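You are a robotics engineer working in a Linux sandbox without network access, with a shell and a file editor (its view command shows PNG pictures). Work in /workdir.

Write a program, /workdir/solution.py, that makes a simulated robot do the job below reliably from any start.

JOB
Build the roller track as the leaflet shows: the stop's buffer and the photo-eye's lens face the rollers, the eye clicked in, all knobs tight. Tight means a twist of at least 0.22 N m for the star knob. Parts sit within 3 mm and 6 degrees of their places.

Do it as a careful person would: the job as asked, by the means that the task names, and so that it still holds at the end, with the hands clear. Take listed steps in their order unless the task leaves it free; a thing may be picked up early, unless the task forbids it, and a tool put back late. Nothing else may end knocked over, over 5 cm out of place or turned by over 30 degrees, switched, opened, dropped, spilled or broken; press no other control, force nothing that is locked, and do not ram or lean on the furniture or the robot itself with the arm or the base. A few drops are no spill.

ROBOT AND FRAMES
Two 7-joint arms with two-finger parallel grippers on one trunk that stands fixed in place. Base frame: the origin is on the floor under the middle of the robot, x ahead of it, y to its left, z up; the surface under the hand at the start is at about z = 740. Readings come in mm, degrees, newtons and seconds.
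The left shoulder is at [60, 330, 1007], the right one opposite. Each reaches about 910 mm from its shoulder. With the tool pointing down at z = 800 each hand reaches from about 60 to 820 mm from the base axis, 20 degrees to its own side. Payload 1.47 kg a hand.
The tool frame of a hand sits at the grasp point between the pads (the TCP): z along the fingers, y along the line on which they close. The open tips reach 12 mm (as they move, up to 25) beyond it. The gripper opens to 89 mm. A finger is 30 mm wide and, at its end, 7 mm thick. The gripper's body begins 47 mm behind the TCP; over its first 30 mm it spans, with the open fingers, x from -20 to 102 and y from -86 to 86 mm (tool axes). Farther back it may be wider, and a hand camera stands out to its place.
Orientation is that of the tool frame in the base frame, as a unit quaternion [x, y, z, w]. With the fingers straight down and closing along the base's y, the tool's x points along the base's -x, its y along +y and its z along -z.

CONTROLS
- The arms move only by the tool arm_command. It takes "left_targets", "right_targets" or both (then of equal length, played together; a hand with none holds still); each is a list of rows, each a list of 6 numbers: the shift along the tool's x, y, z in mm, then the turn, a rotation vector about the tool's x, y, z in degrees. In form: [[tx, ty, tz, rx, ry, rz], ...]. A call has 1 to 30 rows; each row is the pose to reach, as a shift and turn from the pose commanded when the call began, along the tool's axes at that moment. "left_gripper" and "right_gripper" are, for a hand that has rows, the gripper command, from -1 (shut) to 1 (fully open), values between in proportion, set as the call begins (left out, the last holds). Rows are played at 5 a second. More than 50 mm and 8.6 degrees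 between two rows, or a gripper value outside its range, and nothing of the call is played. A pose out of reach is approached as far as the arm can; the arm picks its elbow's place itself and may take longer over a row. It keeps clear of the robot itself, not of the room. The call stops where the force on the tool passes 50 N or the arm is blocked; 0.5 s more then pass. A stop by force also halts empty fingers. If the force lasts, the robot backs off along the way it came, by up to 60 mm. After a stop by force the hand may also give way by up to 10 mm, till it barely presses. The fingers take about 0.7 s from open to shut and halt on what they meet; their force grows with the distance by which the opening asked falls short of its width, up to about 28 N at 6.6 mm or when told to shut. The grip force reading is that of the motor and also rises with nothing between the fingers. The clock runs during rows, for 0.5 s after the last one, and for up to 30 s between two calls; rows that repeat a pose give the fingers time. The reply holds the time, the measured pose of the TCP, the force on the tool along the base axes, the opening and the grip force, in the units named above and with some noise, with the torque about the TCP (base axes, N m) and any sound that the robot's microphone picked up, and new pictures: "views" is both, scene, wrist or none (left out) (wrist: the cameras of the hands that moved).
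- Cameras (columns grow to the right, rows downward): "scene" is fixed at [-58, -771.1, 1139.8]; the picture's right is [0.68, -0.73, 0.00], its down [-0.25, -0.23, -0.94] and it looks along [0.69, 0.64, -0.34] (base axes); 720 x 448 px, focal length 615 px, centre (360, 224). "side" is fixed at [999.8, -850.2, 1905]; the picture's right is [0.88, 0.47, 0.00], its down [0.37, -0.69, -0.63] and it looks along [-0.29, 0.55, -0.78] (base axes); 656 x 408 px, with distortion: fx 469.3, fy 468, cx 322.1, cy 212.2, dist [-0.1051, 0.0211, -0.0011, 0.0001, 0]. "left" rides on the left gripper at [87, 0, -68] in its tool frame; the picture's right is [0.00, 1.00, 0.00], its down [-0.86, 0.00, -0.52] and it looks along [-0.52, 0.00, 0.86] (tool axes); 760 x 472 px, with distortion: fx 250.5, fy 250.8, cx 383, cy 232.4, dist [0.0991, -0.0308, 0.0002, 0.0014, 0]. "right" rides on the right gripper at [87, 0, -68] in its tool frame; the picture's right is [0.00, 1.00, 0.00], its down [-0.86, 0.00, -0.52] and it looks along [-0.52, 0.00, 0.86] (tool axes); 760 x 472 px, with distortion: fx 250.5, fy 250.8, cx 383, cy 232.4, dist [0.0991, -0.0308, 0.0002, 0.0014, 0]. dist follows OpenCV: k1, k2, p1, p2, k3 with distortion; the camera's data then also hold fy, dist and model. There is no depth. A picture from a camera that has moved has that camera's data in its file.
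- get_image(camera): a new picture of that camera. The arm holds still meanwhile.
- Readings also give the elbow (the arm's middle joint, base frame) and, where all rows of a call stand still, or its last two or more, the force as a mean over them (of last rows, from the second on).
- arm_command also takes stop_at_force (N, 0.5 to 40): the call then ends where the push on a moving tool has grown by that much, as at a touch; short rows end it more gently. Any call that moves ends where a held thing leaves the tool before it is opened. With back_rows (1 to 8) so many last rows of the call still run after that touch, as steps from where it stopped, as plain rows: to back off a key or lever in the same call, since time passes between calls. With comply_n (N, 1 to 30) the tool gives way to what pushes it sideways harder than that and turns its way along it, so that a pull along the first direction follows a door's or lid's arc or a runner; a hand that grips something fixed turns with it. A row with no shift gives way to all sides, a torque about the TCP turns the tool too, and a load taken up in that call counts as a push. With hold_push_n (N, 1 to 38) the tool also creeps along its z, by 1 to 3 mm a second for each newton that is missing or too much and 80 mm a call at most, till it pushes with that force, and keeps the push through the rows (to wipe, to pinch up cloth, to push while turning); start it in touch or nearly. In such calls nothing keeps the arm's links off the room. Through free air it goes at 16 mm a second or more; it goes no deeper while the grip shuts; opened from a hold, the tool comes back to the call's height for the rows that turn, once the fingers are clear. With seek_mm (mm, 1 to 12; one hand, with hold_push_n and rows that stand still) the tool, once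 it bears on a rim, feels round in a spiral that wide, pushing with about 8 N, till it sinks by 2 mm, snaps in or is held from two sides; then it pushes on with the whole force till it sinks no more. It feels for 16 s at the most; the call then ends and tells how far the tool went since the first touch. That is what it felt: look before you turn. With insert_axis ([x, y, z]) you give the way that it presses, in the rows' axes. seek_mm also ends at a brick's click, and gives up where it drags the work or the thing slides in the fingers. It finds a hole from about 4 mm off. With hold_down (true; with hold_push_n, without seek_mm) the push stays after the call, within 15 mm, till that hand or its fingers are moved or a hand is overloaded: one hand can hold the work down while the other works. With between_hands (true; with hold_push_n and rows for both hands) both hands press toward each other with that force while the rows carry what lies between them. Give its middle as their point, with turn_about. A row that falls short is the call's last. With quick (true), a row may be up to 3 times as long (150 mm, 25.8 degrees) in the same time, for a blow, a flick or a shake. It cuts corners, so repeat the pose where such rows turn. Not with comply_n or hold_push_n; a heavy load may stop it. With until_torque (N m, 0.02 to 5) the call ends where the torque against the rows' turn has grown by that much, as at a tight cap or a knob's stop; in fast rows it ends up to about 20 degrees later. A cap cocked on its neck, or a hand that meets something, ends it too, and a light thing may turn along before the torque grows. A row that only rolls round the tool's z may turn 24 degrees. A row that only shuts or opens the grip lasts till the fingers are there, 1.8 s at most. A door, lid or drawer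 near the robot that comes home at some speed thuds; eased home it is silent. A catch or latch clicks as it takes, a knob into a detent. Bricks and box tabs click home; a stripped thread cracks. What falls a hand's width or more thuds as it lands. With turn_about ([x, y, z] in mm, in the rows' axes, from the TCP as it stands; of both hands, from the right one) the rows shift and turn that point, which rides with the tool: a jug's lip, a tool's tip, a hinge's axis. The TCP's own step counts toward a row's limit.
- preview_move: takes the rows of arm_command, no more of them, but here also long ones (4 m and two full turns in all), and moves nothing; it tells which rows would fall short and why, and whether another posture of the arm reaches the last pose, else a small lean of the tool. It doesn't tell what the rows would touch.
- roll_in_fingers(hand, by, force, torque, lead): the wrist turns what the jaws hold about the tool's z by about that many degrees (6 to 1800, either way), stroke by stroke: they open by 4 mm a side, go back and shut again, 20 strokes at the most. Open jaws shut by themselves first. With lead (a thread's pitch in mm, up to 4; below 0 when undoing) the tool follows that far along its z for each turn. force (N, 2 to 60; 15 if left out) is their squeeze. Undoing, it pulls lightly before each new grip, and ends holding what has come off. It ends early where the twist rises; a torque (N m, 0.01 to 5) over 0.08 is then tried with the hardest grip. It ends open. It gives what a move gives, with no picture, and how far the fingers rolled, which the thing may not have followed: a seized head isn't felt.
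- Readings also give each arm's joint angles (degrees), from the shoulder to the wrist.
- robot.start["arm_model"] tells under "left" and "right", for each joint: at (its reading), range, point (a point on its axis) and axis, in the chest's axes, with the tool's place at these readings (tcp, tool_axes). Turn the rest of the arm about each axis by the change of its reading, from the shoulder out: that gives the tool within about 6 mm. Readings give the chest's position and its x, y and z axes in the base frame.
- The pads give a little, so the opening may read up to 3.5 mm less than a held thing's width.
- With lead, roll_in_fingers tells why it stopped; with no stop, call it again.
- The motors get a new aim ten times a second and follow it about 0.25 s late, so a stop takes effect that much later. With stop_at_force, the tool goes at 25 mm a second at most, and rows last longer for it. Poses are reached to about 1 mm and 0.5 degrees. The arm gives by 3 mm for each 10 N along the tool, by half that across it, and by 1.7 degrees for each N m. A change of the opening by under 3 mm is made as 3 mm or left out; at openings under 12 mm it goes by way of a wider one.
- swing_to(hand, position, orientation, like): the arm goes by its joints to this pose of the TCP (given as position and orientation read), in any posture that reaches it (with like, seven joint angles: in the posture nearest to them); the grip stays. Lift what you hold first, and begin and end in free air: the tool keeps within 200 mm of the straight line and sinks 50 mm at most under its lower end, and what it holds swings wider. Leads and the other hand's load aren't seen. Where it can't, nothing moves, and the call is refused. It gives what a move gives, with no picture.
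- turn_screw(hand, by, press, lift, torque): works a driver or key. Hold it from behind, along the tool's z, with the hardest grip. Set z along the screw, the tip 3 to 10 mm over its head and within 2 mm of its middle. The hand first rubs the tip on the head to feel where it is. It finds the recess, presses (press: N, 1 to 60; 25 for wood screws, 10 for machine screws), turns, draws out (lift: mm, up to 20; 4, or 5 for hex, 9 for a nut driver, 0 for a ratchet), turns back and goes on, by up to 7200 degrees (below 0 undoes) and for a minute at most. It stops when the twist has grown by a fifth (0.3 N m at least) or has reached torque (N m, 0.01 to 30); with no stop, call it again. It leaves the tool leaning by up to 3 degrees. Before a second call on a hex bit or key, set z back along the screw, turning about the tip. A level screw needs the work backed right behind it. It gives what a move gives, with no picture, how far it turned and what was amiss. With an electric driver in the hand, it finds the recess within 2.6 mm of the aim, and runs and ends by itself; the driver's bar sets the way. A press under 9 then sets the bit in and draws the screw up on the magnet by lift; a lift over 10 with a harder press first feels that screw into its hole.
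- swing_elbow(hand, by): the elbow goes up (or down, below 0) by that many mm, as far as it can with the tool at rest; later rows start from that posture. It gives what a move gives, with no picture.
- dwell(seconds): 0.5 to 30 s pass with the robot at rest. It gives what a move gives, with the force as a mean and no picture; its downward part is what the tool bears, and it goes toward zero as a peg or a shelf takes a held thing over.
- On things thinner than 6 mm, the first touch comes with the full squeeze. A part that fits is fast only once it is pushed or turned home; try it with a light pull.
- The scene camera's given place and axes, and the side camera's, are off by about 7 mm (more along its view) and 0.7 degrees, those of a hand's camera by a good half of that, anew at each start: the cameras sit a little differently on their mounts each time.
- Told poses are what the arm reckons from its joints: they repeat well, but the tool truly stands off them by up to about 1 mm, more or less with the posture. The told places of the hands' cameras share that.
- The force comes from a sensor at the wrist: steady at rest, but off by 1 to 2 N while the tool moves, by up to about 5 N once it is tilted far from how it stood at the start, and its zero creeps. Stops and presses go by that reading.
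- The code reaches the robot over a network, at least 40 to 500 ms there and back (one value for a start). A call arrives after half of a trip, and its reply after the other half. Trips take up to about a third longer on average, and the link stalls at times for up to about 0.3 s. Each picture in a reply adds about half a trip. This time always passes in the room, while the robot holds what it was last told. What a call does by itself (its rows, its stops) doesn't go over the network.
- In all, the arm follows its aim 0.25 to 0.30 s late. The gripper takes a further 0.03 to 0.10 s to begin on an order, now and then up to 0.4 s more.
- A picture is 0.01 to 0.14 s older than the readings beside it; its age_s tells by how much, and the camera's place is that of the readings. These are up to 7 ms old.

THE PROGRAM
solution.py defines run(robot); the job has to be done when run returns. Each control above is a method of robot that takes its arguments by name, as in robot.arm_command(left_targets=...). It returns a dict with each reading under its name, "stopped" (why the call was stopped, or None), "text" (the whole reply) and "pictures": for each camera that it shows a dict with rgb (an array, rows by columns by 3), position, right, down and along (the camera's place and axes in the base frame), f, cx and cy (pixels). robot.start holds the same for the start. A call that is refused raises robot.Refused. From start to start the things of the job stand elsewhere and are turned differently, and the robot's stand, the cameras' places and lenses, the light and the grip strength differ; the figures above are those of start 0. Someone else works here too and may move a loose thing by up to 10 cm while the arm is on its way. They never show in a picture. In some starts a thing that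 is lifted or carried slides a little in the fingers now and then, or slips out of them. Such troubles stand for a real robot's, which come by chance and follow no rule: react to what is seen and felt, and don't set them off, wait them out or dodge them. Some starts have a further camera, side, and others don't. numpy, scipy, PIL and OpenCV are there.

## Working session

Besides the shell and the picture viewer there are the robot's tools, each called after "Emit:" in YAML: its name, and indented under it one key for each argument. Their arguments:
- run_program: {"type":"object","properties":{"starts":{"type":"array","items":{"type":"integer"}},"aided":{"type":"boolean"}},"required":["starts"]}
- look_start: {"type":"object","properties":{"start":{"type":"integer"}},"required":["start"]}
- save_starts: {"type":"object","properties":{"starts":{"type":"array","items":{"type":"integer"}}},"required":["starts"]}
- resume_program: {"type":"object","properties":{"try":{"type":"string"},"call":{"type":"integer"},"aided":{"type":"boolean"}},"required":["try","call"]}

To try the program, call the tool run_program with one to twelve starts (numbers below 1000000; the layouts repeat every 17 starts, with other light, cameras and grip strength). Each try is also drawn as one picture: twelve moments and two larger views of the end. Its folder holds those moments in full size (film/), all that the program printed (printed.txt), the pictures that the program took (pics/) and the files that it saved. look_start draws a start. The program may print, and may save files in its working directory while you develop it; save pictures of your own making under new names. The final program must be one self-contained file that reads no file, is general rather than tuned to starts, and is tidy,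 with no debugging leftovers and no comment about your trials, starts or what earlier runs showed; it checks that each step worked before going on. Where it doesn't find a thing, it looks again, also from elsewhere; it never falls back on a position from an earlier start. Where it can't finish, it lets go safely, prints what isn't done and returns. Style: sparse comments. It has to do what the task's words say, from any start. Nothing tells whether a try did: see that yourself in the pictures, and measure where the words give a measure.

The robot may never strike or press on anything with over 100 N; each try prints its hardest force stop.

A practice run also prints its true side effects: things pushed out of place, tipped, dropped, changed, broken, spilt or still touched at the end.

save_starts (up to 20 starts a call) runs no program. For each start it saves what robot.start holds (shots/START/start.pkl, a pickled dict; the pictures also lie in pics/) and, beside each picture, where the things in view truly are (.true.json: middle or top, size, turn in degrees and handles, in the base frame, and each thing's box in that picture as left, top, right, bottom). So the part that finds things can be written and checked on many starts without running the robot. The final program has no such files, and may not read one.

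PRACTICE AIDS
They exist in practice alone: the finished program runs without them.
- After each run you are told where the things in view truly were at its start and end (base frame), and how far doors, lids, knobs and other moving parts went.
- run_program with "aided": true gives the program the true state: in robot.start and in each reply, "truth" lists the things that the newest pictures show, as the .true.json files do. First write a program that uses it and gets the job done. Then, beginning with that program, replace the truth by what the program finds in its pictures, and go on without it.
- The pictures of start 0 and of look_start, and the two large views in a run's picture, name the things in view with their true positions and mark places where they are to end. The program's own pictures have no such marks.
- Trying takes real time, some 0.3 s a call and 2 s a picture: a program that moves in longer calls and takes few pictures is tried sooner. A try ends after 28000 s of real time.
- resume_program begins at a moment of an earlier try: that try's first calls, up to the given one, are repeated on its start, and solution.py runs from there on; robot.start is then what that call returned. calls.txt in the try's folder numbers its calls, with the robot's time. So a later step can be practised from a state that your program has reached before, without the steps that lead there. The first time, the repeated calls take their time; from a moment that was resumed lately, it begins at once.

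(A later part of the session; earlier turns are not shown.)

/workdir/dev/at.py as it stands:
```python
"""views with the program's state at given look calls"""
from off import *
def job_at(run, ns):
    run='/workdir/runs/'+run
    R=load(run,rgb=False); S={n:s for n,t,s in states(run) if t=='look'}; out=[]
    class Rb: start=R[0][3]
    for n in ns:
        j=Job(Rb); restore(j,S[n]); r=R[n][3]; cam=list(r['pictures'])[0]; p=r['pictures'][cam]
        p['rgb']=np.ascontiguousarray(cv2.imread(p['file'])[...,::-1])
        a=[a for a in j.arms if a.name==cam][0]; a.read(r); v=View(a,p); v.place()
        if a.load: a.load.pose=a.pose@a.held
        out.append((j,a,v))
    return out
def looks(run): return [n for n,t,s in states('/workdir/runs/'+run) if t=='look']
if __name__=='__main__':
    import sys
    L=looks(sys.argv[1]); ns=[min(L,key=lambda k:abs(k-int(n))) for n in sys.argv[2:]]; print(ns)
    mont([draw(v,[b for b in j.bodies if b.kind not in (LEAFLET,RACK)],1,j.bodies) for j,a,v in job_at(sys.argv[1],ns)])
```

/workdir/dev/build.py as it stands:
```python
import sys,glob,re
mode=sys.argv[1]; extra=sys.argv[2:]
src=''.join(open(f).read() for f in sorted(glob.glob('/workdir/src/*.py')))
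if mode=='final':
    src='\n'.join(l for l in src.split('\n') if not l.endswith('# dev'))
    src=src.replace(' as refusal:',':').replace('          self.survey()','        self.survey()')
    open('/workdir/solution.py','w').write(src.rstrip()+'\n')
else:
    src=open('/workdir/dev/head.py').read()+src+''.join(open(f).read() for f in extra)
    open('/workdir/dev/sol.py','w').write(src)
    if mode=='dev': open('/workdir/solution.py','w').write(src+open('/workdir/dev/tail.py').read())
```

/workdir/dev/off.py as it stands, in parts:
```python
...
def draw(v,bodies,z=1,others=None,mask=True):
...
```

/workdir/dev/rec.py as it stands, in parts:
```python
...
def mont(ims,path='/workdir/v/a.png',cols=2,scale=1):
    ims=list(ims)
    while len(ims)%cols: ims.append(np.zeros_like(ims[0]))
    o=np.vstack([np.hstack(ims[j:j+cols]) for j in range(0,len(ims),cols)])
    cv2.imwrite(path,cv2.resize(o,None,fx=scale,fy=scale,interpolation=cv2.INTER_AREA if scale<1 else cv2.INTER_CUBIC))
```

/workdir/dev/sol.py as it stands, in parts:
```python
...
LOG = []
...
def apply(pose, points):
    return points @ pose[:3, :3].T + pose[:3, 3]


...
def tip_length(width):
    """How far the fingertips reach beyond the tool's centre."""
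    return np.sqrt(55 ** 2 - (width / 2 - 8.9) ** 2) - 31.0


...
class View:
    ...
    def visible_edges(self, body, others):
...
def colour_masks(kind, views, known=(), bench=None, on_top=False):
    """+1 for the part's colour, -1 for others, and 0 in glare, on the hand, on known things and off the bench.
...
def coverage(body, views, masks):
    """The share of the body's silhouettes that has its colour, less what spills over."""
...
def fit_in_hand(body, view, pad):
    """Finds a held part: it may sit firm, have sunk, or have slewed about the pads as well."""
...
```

```bash
cd /workdir; for r in 028_start2009 028_start2016; do echo $r; grep -E 'MISCHIEF|on top|search|SETBACK|draw out|GAVE|end cpu| move (guide|star)' runs/$r/log.txt | grep -v '?' | sed 's/  */ /g' | cut -c1-150; done
```

```text
028_start2009
[223 525] SETBACK the spacer is no longer between the fingers
[249 576] move guide rail [-20. 90. 103.] right cost 23.66 from [ 695.76 -315.76 749.38] to [761.1 29.52 843. ] lean 45.00
[257 597] MISCHIEF guide rail [ 59.7 72.89 184.78] [742.35 -50.16 924.78]
[260 602] SETBACK the guide rail slipped out
[269 620] on top guide rail [711.6 -9.45 825.55] [ 0. 1. -0.] 1.11 0.50
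[275 648] on top guide rail [712.01 -9.61 825.47] [-0. 1. 0.04] 1.16 0.55
[275 648] search guide rail [712.01 -9.61 825.47] [-0. 1. 0.04] 1.16
[275 648] move guide rail [-20. 90. 103.] left cost inf from [ 624.2 -239.1 749.26] to [761.1 29.52 843. ] lean 15.00
[294 702] move guide rail [-20. 90. 103.] right cost 24.45 from [ 624.15 -238.76 749.24] to [761.1 29.52 843. ] lean 45.00
[313 747] move guide rail [-20. -90. 103.] right cost 8.30 from [ 469.68 -390.53 749.11] to [580.86 31.83 843. ] lean 0.00
[322 773] MISCHIEF guide rail [ 16.85 -99.02 166.65] [572.09 -5.27 906.85]
[325 779] SETBACK the guide rail slipped out
[335 799] on top guide rail [523.54 9.53 790.23] [ 0.27 -0.33 0.9 ] 1.33 0.92
[335 799] search guide rail [523.6 9.75 789.94] [ 0.27 -0.32 0.91] 1.22
[335 799] move guide rail [-20. -90. 103.] right cost 8.64 from [523.6 9.75 789.94] to [580.86 31.83 843. ] lean 0.00
[351 844] move star knob [-110. 90. 119.2] left cost 7.37 from [ 440.9 -118.15 754.8 ] to [763.93 118.89 859.2 ] lean 15.00
[361 868] MISCHIEF star knob [-88.27 60.17 169.18] [734.76 98.21 893.91]
[364 873] SETBACK the star knob slipped out
[374 891] on top star knob [725.24 125.15 790.17] [ 0.4 0.91 -0.1 ] 0.51 0.23
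[382 935] on top star knob [608.37 122.99 811.62] [ 0.96 0.09 -0.27] 0.63 0.39
[391 989] on top star knob [610.22 122.73 808.2 ] [-0.14 -0.02 0.99] 0.92 0.44
[399 1033] on top star knob [608.99 126.55 814.84] [ 0.38 -0.84 -0.39] 0.75 0.52
[415 1104] on top star knob [679.89 -57.38 825.03] [-0.3 -0.6 -0.74] 0.56 -0.05
[423 1155] on top star knob [702.85 -53.3 798.96] [ 0.42 0.79 -0.45] 0.48 0.26
[431 1203] search star knob [ 435.45 -407.47 762.58] [-1. -0. -0.06] 0.79
[431 1203] move star knob [-110. 90. 119.2] right cost 9.46 from [ 811.67 -424.45 754.8 ] to [763.93 118.89 859.2 ] lean 37.00
[472 1279] move star knob [ 70. 90. 119.2] right cost 7.48 from [ 715.21 -439.6 754.81] to [760.64 -61.08 859.2 ] lean 15.00
[480 1297] MISCHIEF star knob [173.53 78.53 143.48] [ 748.32 -163.86 868.49]
[483 1302] SETBACK the star knob slipped out
[492 1319] on top star knob [717.72 -70.89 823.3 ] [ 0.85 -0.28 -0.45] 0.38 0.03
[498 1360] on top star knob [670.14 -58.1 823.96] [ 0.31 0.5 -0.81] 0.57 0.02
[498 1360] search star knob [ 532.22 -595.63 755.67] [-0.89 -0.08 0.45] 1.15
[498 1360] move star knob [ 70. 90. 119.2] right cost 7.50 from [ 621.77 -394.24 754.8 ] to [760.64 -61.08 859.2 ] lean 15.00
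[515 1418] move star knob [-110. -90. 119.2] right cost 13.64 from [ 435.45 -407.47 762.58] to [582.75 122.43 859.2 ] lean 60.00
[530 1472] on top star knob [673.94 -57.07 821.59] [ 0.04 -0.58 -0.81] 0.62 0.13
[538 1523] on top star knob [703.12 -57.41 802.84] [-0.83 0.55 0.11] 0.47 0.17
[546 1571] search star knob [ 431.93 -402.51 758.71] [-1. -0. -0.] 0.80
[546 1571] SETBACK the star knob was not where it had been
[548 1579] move star knob [-110. -90. 119.2] right cost 12.93 from [ 431.93 -402.51 758.71] to [582.75 122.43 859.2 ] lean 52.00
[564 1618] on top star knob [676.17 -57.85 826.06] [-0.57 0.06 -0.82] 0.65 0.10
[573 1671] on top star knob [691.42 -57.34 803.91] [0.32 0.94 0.13] 0.46 0.15
[589 1738] on top star knob [610.72 122.62 808.07] [-0.11 -0.01 0.99] 0.98 0.48
[595 1780] on top star knob [609.41 121.97 807.77] [0.06 0.13 0.99] 1.09 0.59
[595 1780] search star knob [609.41 121.97 807.77] [0.06 0.13 0.99] 1.09
[595 1780] SETBACK the star knob was not where it had been
[597 1804] move star knob [-110. -90. 119.2] right cost 15.07 from [ 532.22 -595.63 755.67] to [582.75 122.43 859.2 ] lean 30.00
[607 1827] MISCHIEF star knob [ 163.21 -104.23 170.17] [ 569.07 -143.76 898.68]
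[610 1833] SETBACK the star knob slipped out
[619 1851] on top star knob [667.64 -59.03 798.76] [ 0.76 0.51 -0.4 ] 0.54 0.16
[625 1893] on top star knob [674.02 -58.01 823.49] [ 0.34 0.5 -0.8 ] 0.70 0.18
[633 1943] on top star knob [700.51 -54.76 805.54] [ 0.51 0.86 -0. ] 0.48 0.18
[641 1991] search star knob [ 431.48 -401.12 758.71] [-1. -0. -0.] 0.82
[641 1991] move star knob [-110. -90. 119.2] right cost 12.93 from [ 431.48 -401.12 758.71] to [582.75 122.43 859.2 ] lean 52.00
[656 2036] on top star knob [672.19 -55.08 819.42] [-0.83 -0.02 -0.56] 0.51 0.21
[665 2089] on top star knob [701.41 -54.64 803.02] [-0.65 -0.76 -0.04] 0.46 0.21
[673 2137] search star knob [ 433.95 -405.3 762.87] [-1. -0. -0.04] 0.82
[673 2137] SETBACK the star knob was not where it had been
[673 2137] GAVE UP 15
[678 2156] end cpu 1111.53 rss 293
028_start2016
[188 405] SETBACK the spacer was not where it had been
[262 540] move guide rail [-20. 90. 103.] right cost 8.13 from [ 513.7 -346.85 749.15] to [614.96 -59.44 843. ] lean 0.00
[270 556] MISCHIEF guide rail [150.39 46.93 166.65] [ 556.54 -224.64 906.85]
[273 560] SETBACK the guide rail slipped out
[282 576] on top guide rail [ 558.46 -217.69 838.01] [-0.01 1. -0.01] 0.92 0.71
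[289 606] on top guide rail [ 555.55 -214.78 842.11] [ 0.02 -0.01 -1. ] 1.32 0.84
[289 606] search guide rail [ 555.55 -214.78 842.11] [ 0.02 -0.01 -1. ] 1.32
[289 606] move guide rail [-20. 90. 103.] right cost 8.13 from [369.41 209.64 749. ] to [614.96 -59.44 843. ] lean 0.00
[392 767] SETBACK the guide rail does not go in
[400 783] move guide rail [-20. 90. 103.] right cost 8.13 from [ 555.55 -214.78 842.11] to [615.24 -59.94 843. ] lean 0.00
[416 810] move guide rail [-20. -90. 103.] right cost 10.09 from [ 536.13 -360.36 749. ] to [436.23 -42.55 843. ] lean 8.00
[424 827] MISCHIEF guide rail [ 48.27 -61.42 165.24] [ 458.39 -112.81 905.5 ]
[427 832] SETBACK the guide rail slipped out
[436 847] on top guide rail [ 459.47 -119.06 824.97] [ 0. 1. -0.03] 1.15 0.57
[444 881] on top guide rail [ 459.18 -119.3 825.05] [0. 1. 0.01] 1.13 0.56
[444 881] search guide rail [ 459.18 -119.3 825.05] [0. 1. 0.01] 1.13
[444 881] move guide rail [-20. -90. 103.] left cost inf from [ 459.18 -119.3 825.05] to [436.23 -42.55 843. ] lean 15.00
[467 934] move guide rail [-20. -90. 103.] right cost 8.28 from [ 469.68 -390.76 749.12] to [436.23 -42.55 843. ] lean 0.00
[489 979] move star knob [-110. 90. 119.2] right cost 7.08 from [ 745.48 -328.64 754.84] to [624.89 30.08 859.2 ] lean 0.00
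[498 997] MISCHIEF star knob [-86.25 99.6 173.67] [633.25 6.78 899.37]
[501 1002] SETBACK the star knob slipped out
[511 1021] on top star knob [632.31 4.02 865.66] [-0. 0.04 1. ] 1.07 0.44
[517 1063] on top star knob [633.28 5.12 865.92] [0.02 0.01 1. ] 1.07 0.44
[517 1063] search star knob [633.28 5.12 865.92] [0.02 0.01 1. ] 1.07
[517 1063] move star knob [-110. 90. 119.2] left cost 7.37 from [633.28 5.12 865.92] to [624.89 30.08 859.2 ] lean 8.00
[531 1109] move star knob [ 70. 90. 119.2] right cost 7.08 from [ 606.67 -450.64 754.96] to [ 607.07 -149.47 859.2 ] lean 0.00
[541 1128] MISCHIEF star knob [159.18 97.19 150.11] [ 607.15 -237.96 875.87]
[544 1132] SETBACK the star knob slipped out
[553 1147] on top star knob [ 603.27 -321.75 755.74] [-0.72 -0.5 0.48] 1.19 0.79
[553 1147] search star knob [ 602.56 -321.81 755.58] [-0.89 -0.02 0.45] 1.10
[553 1147] move star knob [ 70. 90. 119.2] right cost 7.08 from [ 397.13 -473.34 754.8 ] to [ 607.07 -149.47 859.2 ] lean 0.00
[569 1204] move star knob [-110. -90. 119.2] right cost 7.08 from [ 628.68 -560.51 754.84] to [444.77 45.92 859.2 ] lean 0.00
[577 1221] MISCHIEF star knob [-17.37 -52.96 160.31] [472.74 -49.14 885.17]
[580 1226] SETBACK the star knob slipped out
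[589 1240] on top star knob [471.19 -74.88 821. ] [-0.59 -0.28 0.76] 0.65 0.43
[595 1281] on top star knob [471.23 -88.27 824.74] [-0.14 -0.97 -0.21] 0.52 0.20
[603 1330] on top star knob [ 546.92 -151.43 793.01] [-0.96 -0.07 -0.26] 0.45 0.17
[611 1375] on top star knob [467.95 -78.83 828.5 ] [-0.73 0.68 0.01] -0.20 0.40
[611 1375] search star knob [504.69 -76.22 754.8 ] [0. 0. 1.] 0.75
[611 1375] move star knob [-110. -90. 119.2] left cost inf from [ 602.56 -321.81 755.58] to [444.77 45.92 859.2 ] lean 30.00
[622 1414] on top star knob [ 605.37 -335.78 760.56] [-0.95 -0.21 -0.23] 0.83 0.75
[622 1414] search star knob [ 603.13 -339.72 755.57] [-0.89 -0.07 0.45] 1.07
[622 1414] SETBACK the star knob cannot be gripped
[624 1444] move star knob [-110. -90. 119.2] right cost 18.10 from [ 603.13 -339.72 755.57] to [444.77 45.92 859.2 ] lean 60.00
[643 1478] end cpu 455.25 rss 291
```

```bash
cd /workdir; grep -E 'support|\? hand' runs/028_start2020/log.txt | awk -F'[][ ]+' '$2>=178' | grep support | sed 's/  */ /g' | cut -c1-120; python3 dev/at.py 028_start2020 201 218 221 228 235 261
```

```text
[180 483] support photo-eye [0. 0. 0. 0.] [-0. -0. -0.]
[187 501] support photo-eye [0. 0. 0. 0.] [ 0. 0. -0.]
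[194 519] support photo-eye [ 0.85 0. 0. -0.89] [ 0. 0. -0.]
[213 565] support photo-eye [ 1.96 0. 0. -1.98] [ 0. 0. 180.]
[218 585] support photo-eye [ 0.8 0. 0. -1.13] [-0. -0. -0.]
[228 603] support photo-eye [ 0.98 0.07 0. -2.37] [180. 0. -0.]
[235 616] support photo-eye [ 0.98 0. -0.55 -1.59] [180. 0. -0.]
[242 632] support photo-eye [ 0.98 0. -0.48 -1.45] [-0. -0. 0.]
[253 660] support photo-eye [ 0.77 0. 0. -1.22] [-0. 0. -0.]
[261 678] support photo-eye [ 0.98 0.17 0. -2.43] [180. 0. 0.]
[266 690] support photo-eye [ 0.98 0. -0.49 -1.42] [180. 0. 0.]
[270 700] support photo-eye [ 0.98 0. -0.45 -1.61] [ 0. -0. 0.]
[201, 218, 221, 228, 235, 261]
```

View /workdir/v/a.png

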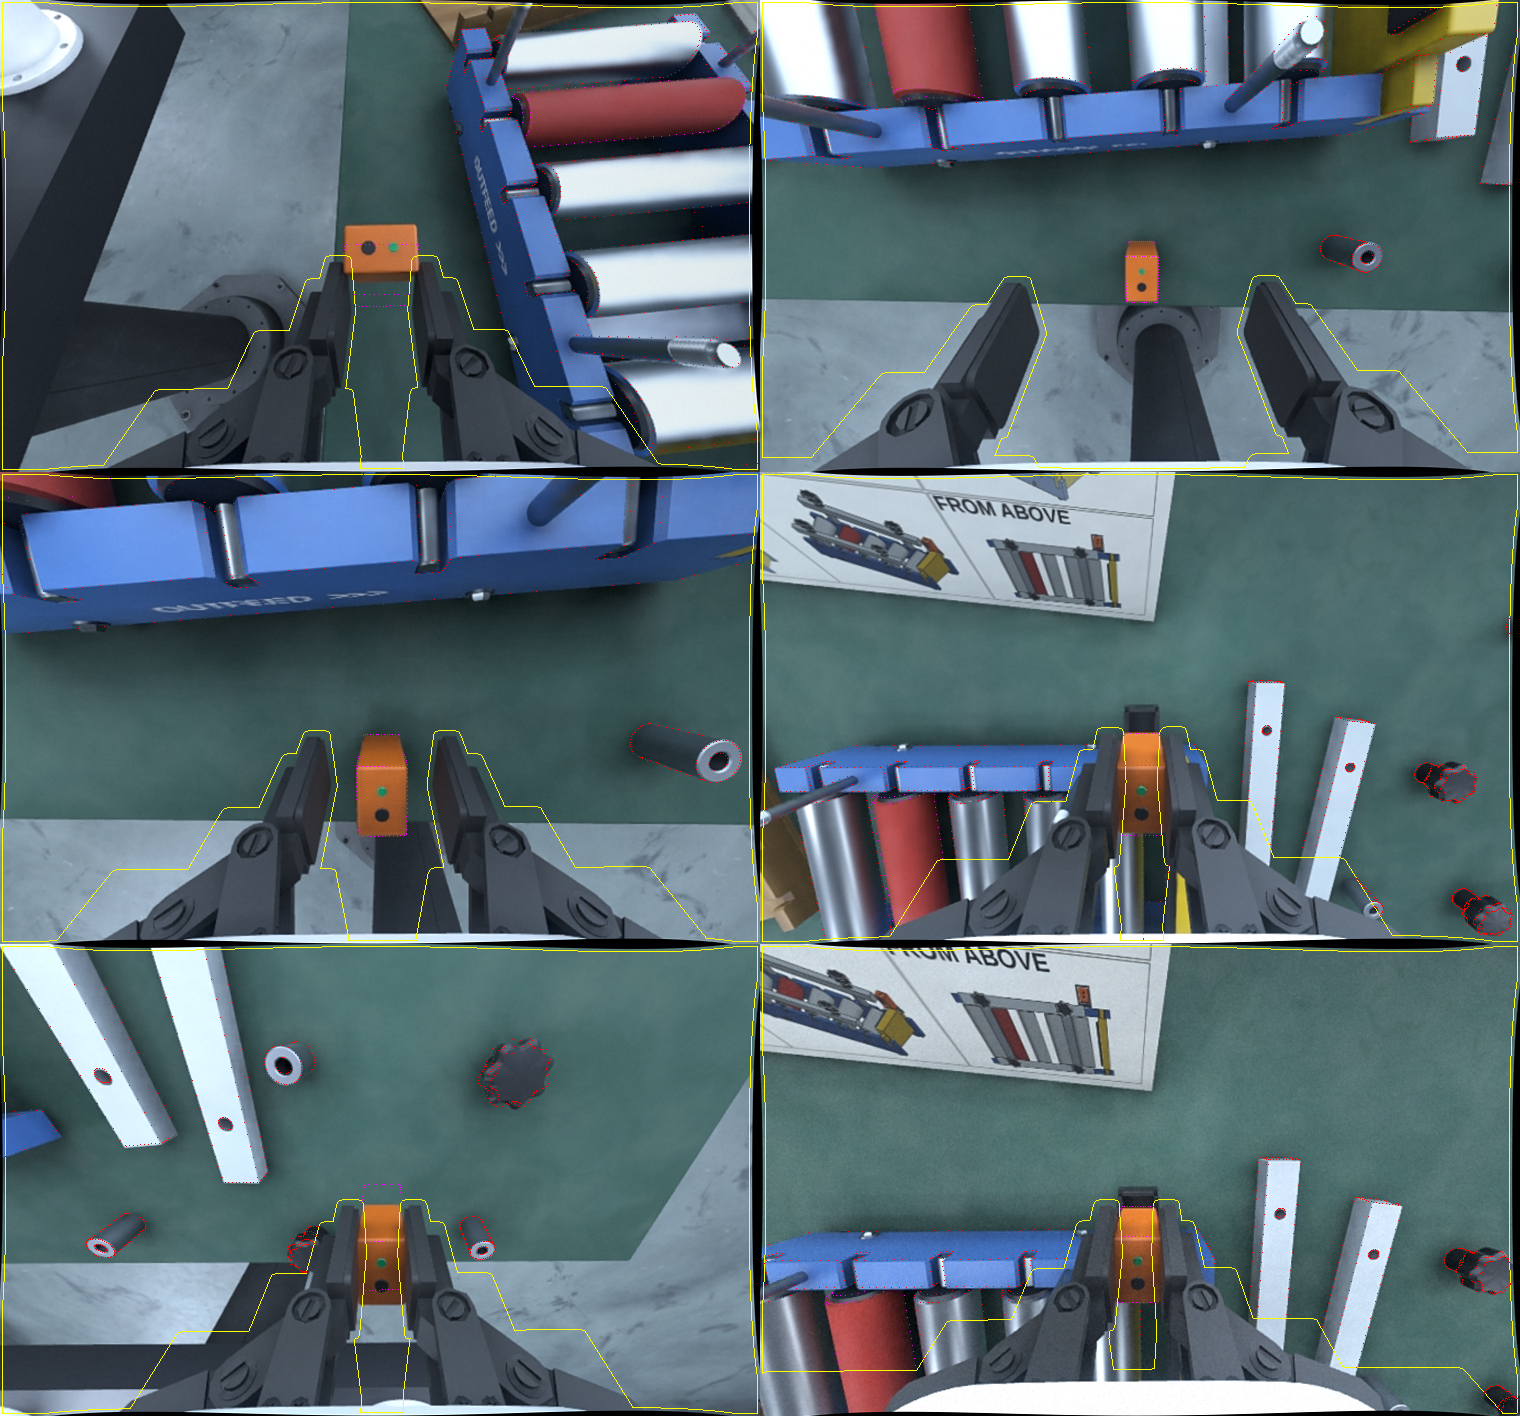

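```bash
cd /workdir/dev; cat > p2.py <<'E'
from at import *
import sys
L=[]; LOG.append(L.append)
ims=[]
for (j,a,v),n in zip(job_at('028_start2020',[201,228,235,261]),[201,228,235,261]):
    b=a.load; L.clear(); nominal=b.pose; m=colour_masks(b.kind,[v])
    print(n,'nominal cover',round(coverage(b,[v],m),2),'edges',len(v.visible_edges(b,[])[0]))
    d0=draw(v,[b],3)
    s=fit_in_hand(b,v,apply(a.pose,Z*(tip_length(a.load_width)-6)))
    print('  result',round(s,2),round(coverage(b,[v],m),2)); 
    for l in L[:4]+sorted(L,key=lambda l:-float(l.split(')')[1].split()[1]))[:3]: print(l)
    ims+=[d[660:1140,950:1330] for d in (d0,draw(v,[b],3))]
mont(ims,cols=4)
E
cd ..; python3 dev/build.py lib; cd dev; python3 p2.py
```

```text
201 nominal cover -0.16 edges 50
  result 0.39 -0.09
   ? hand (0, 0, 0) 0.16 0.16 [-0.1   0.01 -0.24 -0.   -0.13 -0.01]
   ? hand (0, 3, 0) 0.20 0.15 [-0.42 -0.02  1.11  0.   -0.43  0.  ]
   ? hand (0, 8, 0) 0.08 0.02 [ 0.26  0.04 -0.69 -0.01  0.27  0.  ]
   ? hand (0, 14, 0) 0.10 0.03 [-0.18  0.04  1.37 -0.   -0.17  0.02]
   ? hand (0, 0, -9) 0.39 0.27 [-1.48 -0.04  0.19  0.02 -1.55  0.04]
   ? hand (0, 0, -20) 0.39 0.23 [ 1.22  0.    2.34  0.01 -0.29  0.03]
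   ? hand (0, 0, 0) 0.16 0.16 [-0.1   0.01 -0.24 -0.   -0.13 -0.01]
228 nominal cover 0.26 edges 35
  result 0.88 0.29
   ? hand (0, 0, 0) 0.88 0.86 [-0.05 -0.   -1.1  -0.    0.96  0.01]
   ? hand (0, 0, 0) 0.88 0.86 [-0.05 -0.   -1.1  -0.    0.96  0.01]
235 nominal cover 0.19 edges 51
  result 0.99 0.3
   ? hand (0, 0, 0) 0.22 0.22 [ 0.01 -0.    0.05  0.   -0.06 -0.  ]
   ? hand (0, 3, 0) 0.17 0.13 [ 0.05 -0.    0.78 -0.01  0.13  0.01]
   ? hand (0, 8, 0) 0.06 0.01 [ 0.11 -0.    2.73  0.    0.02 -0.  ]
   ? hand (0, 14, 0) 0.08 0.04 [ 0.08 -0.    0.32  0.    0.36 -0.01]
   ? hand (0, 0, -20) 0.99 0.70 [-2.02 -0.06  2.37 -0.04  1.41  0.02]
   ? hand (0, 6, -20) 0.51 0.24 [ 0.86  0.02  1.15  0.01 -4.18  0.  ]
   ? hand (0, 0, 0) 0.22 0.22 [ 0.01 -0.    0.05  0.   -0.06 -0.  ]
261 nominal cover 0.24 edges 33
  result 0.95 0.24
   ? hand (0, 0, 0) 0.95 0.94 [ 0.7   0.04 -0.32  0.02 -0.62 -0.04]
   ? hand (0, 0, 0) 0.95 0.94 [ 0.7   0.04 -0.32  0.02 -0.62 -0.04]
```

View /workdir/v/a.png

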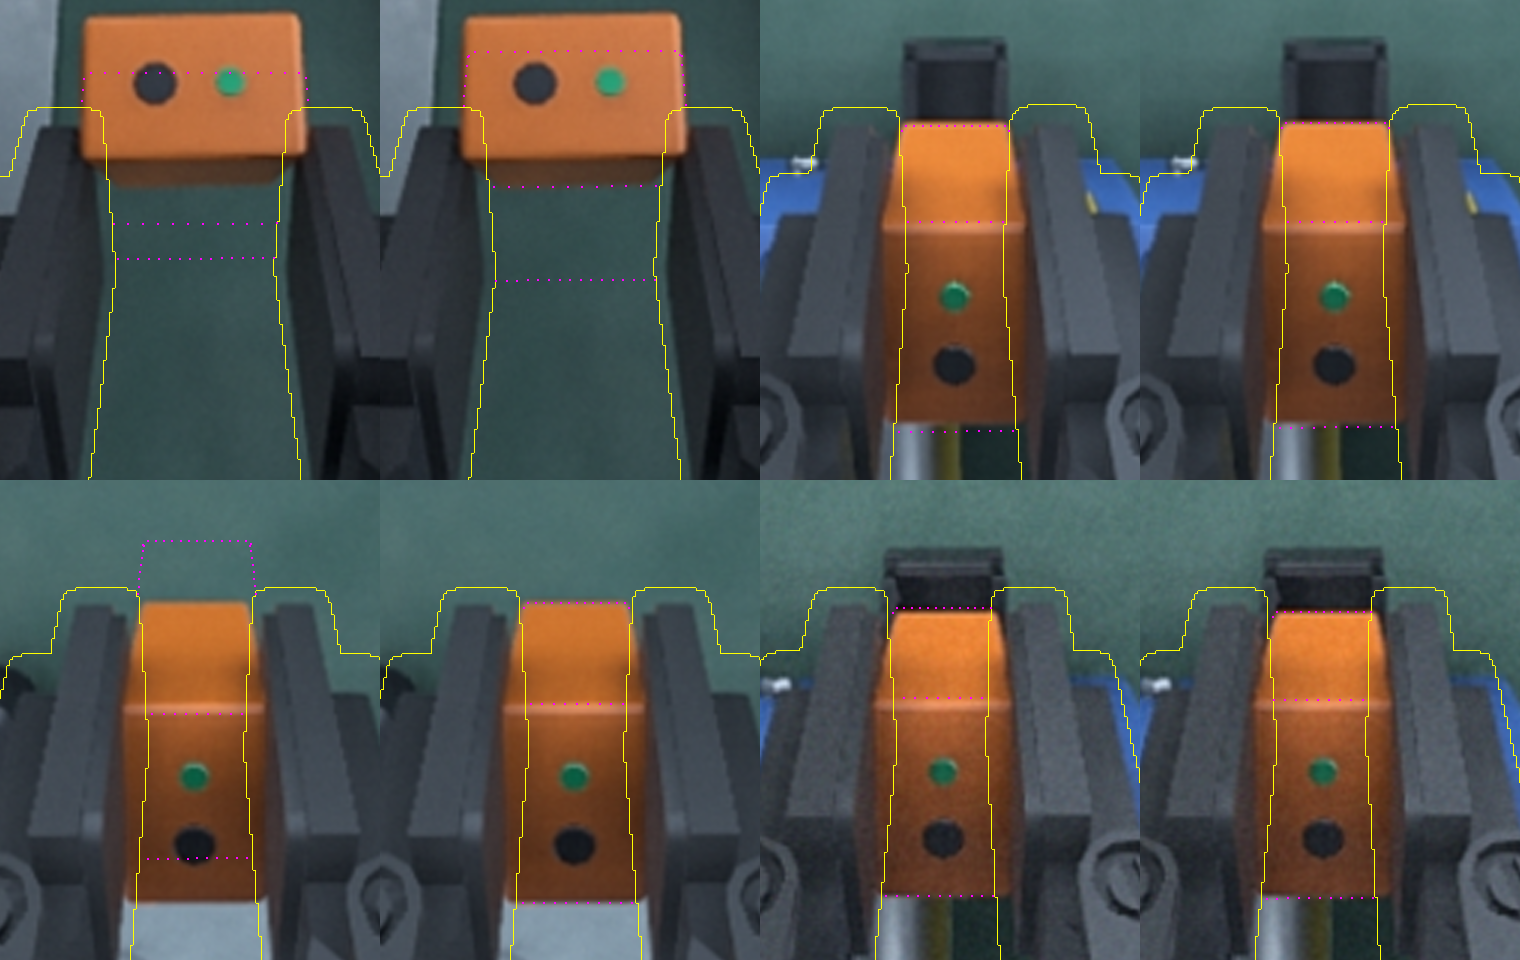

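```bash
cd /workdir; ls; wc -l src/*.py; ls dev; ls tries 2>/dev/null | tail -30
```

```text
dev
final_025.py
final_027.py
pics
runs
shots
solution.py
src
src_012
src_013
src_017
src_020
src_025
src_027
start0
v
   101 src/a_geometry.py
   335 src/b_parts.py
   480 src/c_vision.py
   182 src/d_arm.py
   142 src/e_plan.py
   777 src/f_job.py
  2017 total
D1.pkl
D2.pkl
at.py
build.py
cal1.py
cal2.py
calib.py
chk.py
crop.py
det.pkl
det2.pkl
dfit.py
dims.py
dropA.py
dropB.py
e1.py
e2.py
e3.py
e4.py
e5.py
e6.py
ed.py
edge.py
fin.py
geo.py
head.py
inh.py
inh2.py
j2020.pkl
kn1.py
kn2.py
lay.py
leaf.py
leaf2.py
lg
light.py
lv
margin.py
mis.py
mis2.py
mis3.py
mont.py
off.py
offs.py
p1.py
p2.py
pics.py
prep.pkl
prep.py
rec.py
resume.txt
s1.txt
s2.txt
sa.py
simplan.py
simrest.py
slips.py
sol.py
stats.py
summ.py
surv
surv.py
t.py
t1.py
t10.py
t11.py
t12.py
t13.py
t14.py
t15.py
t16.py
t17.py
t18.py
t19.py
t2.py
t20.py
t21.py
t22.py
t23.py
t24.py
t25.py
t26.py
t27.py
t3.py
t4.py
t5.py
t6.py
t7.py
t8.py
t9.py
tail.py
v
x1.py
x2.py
x3.py
xlib.py
```

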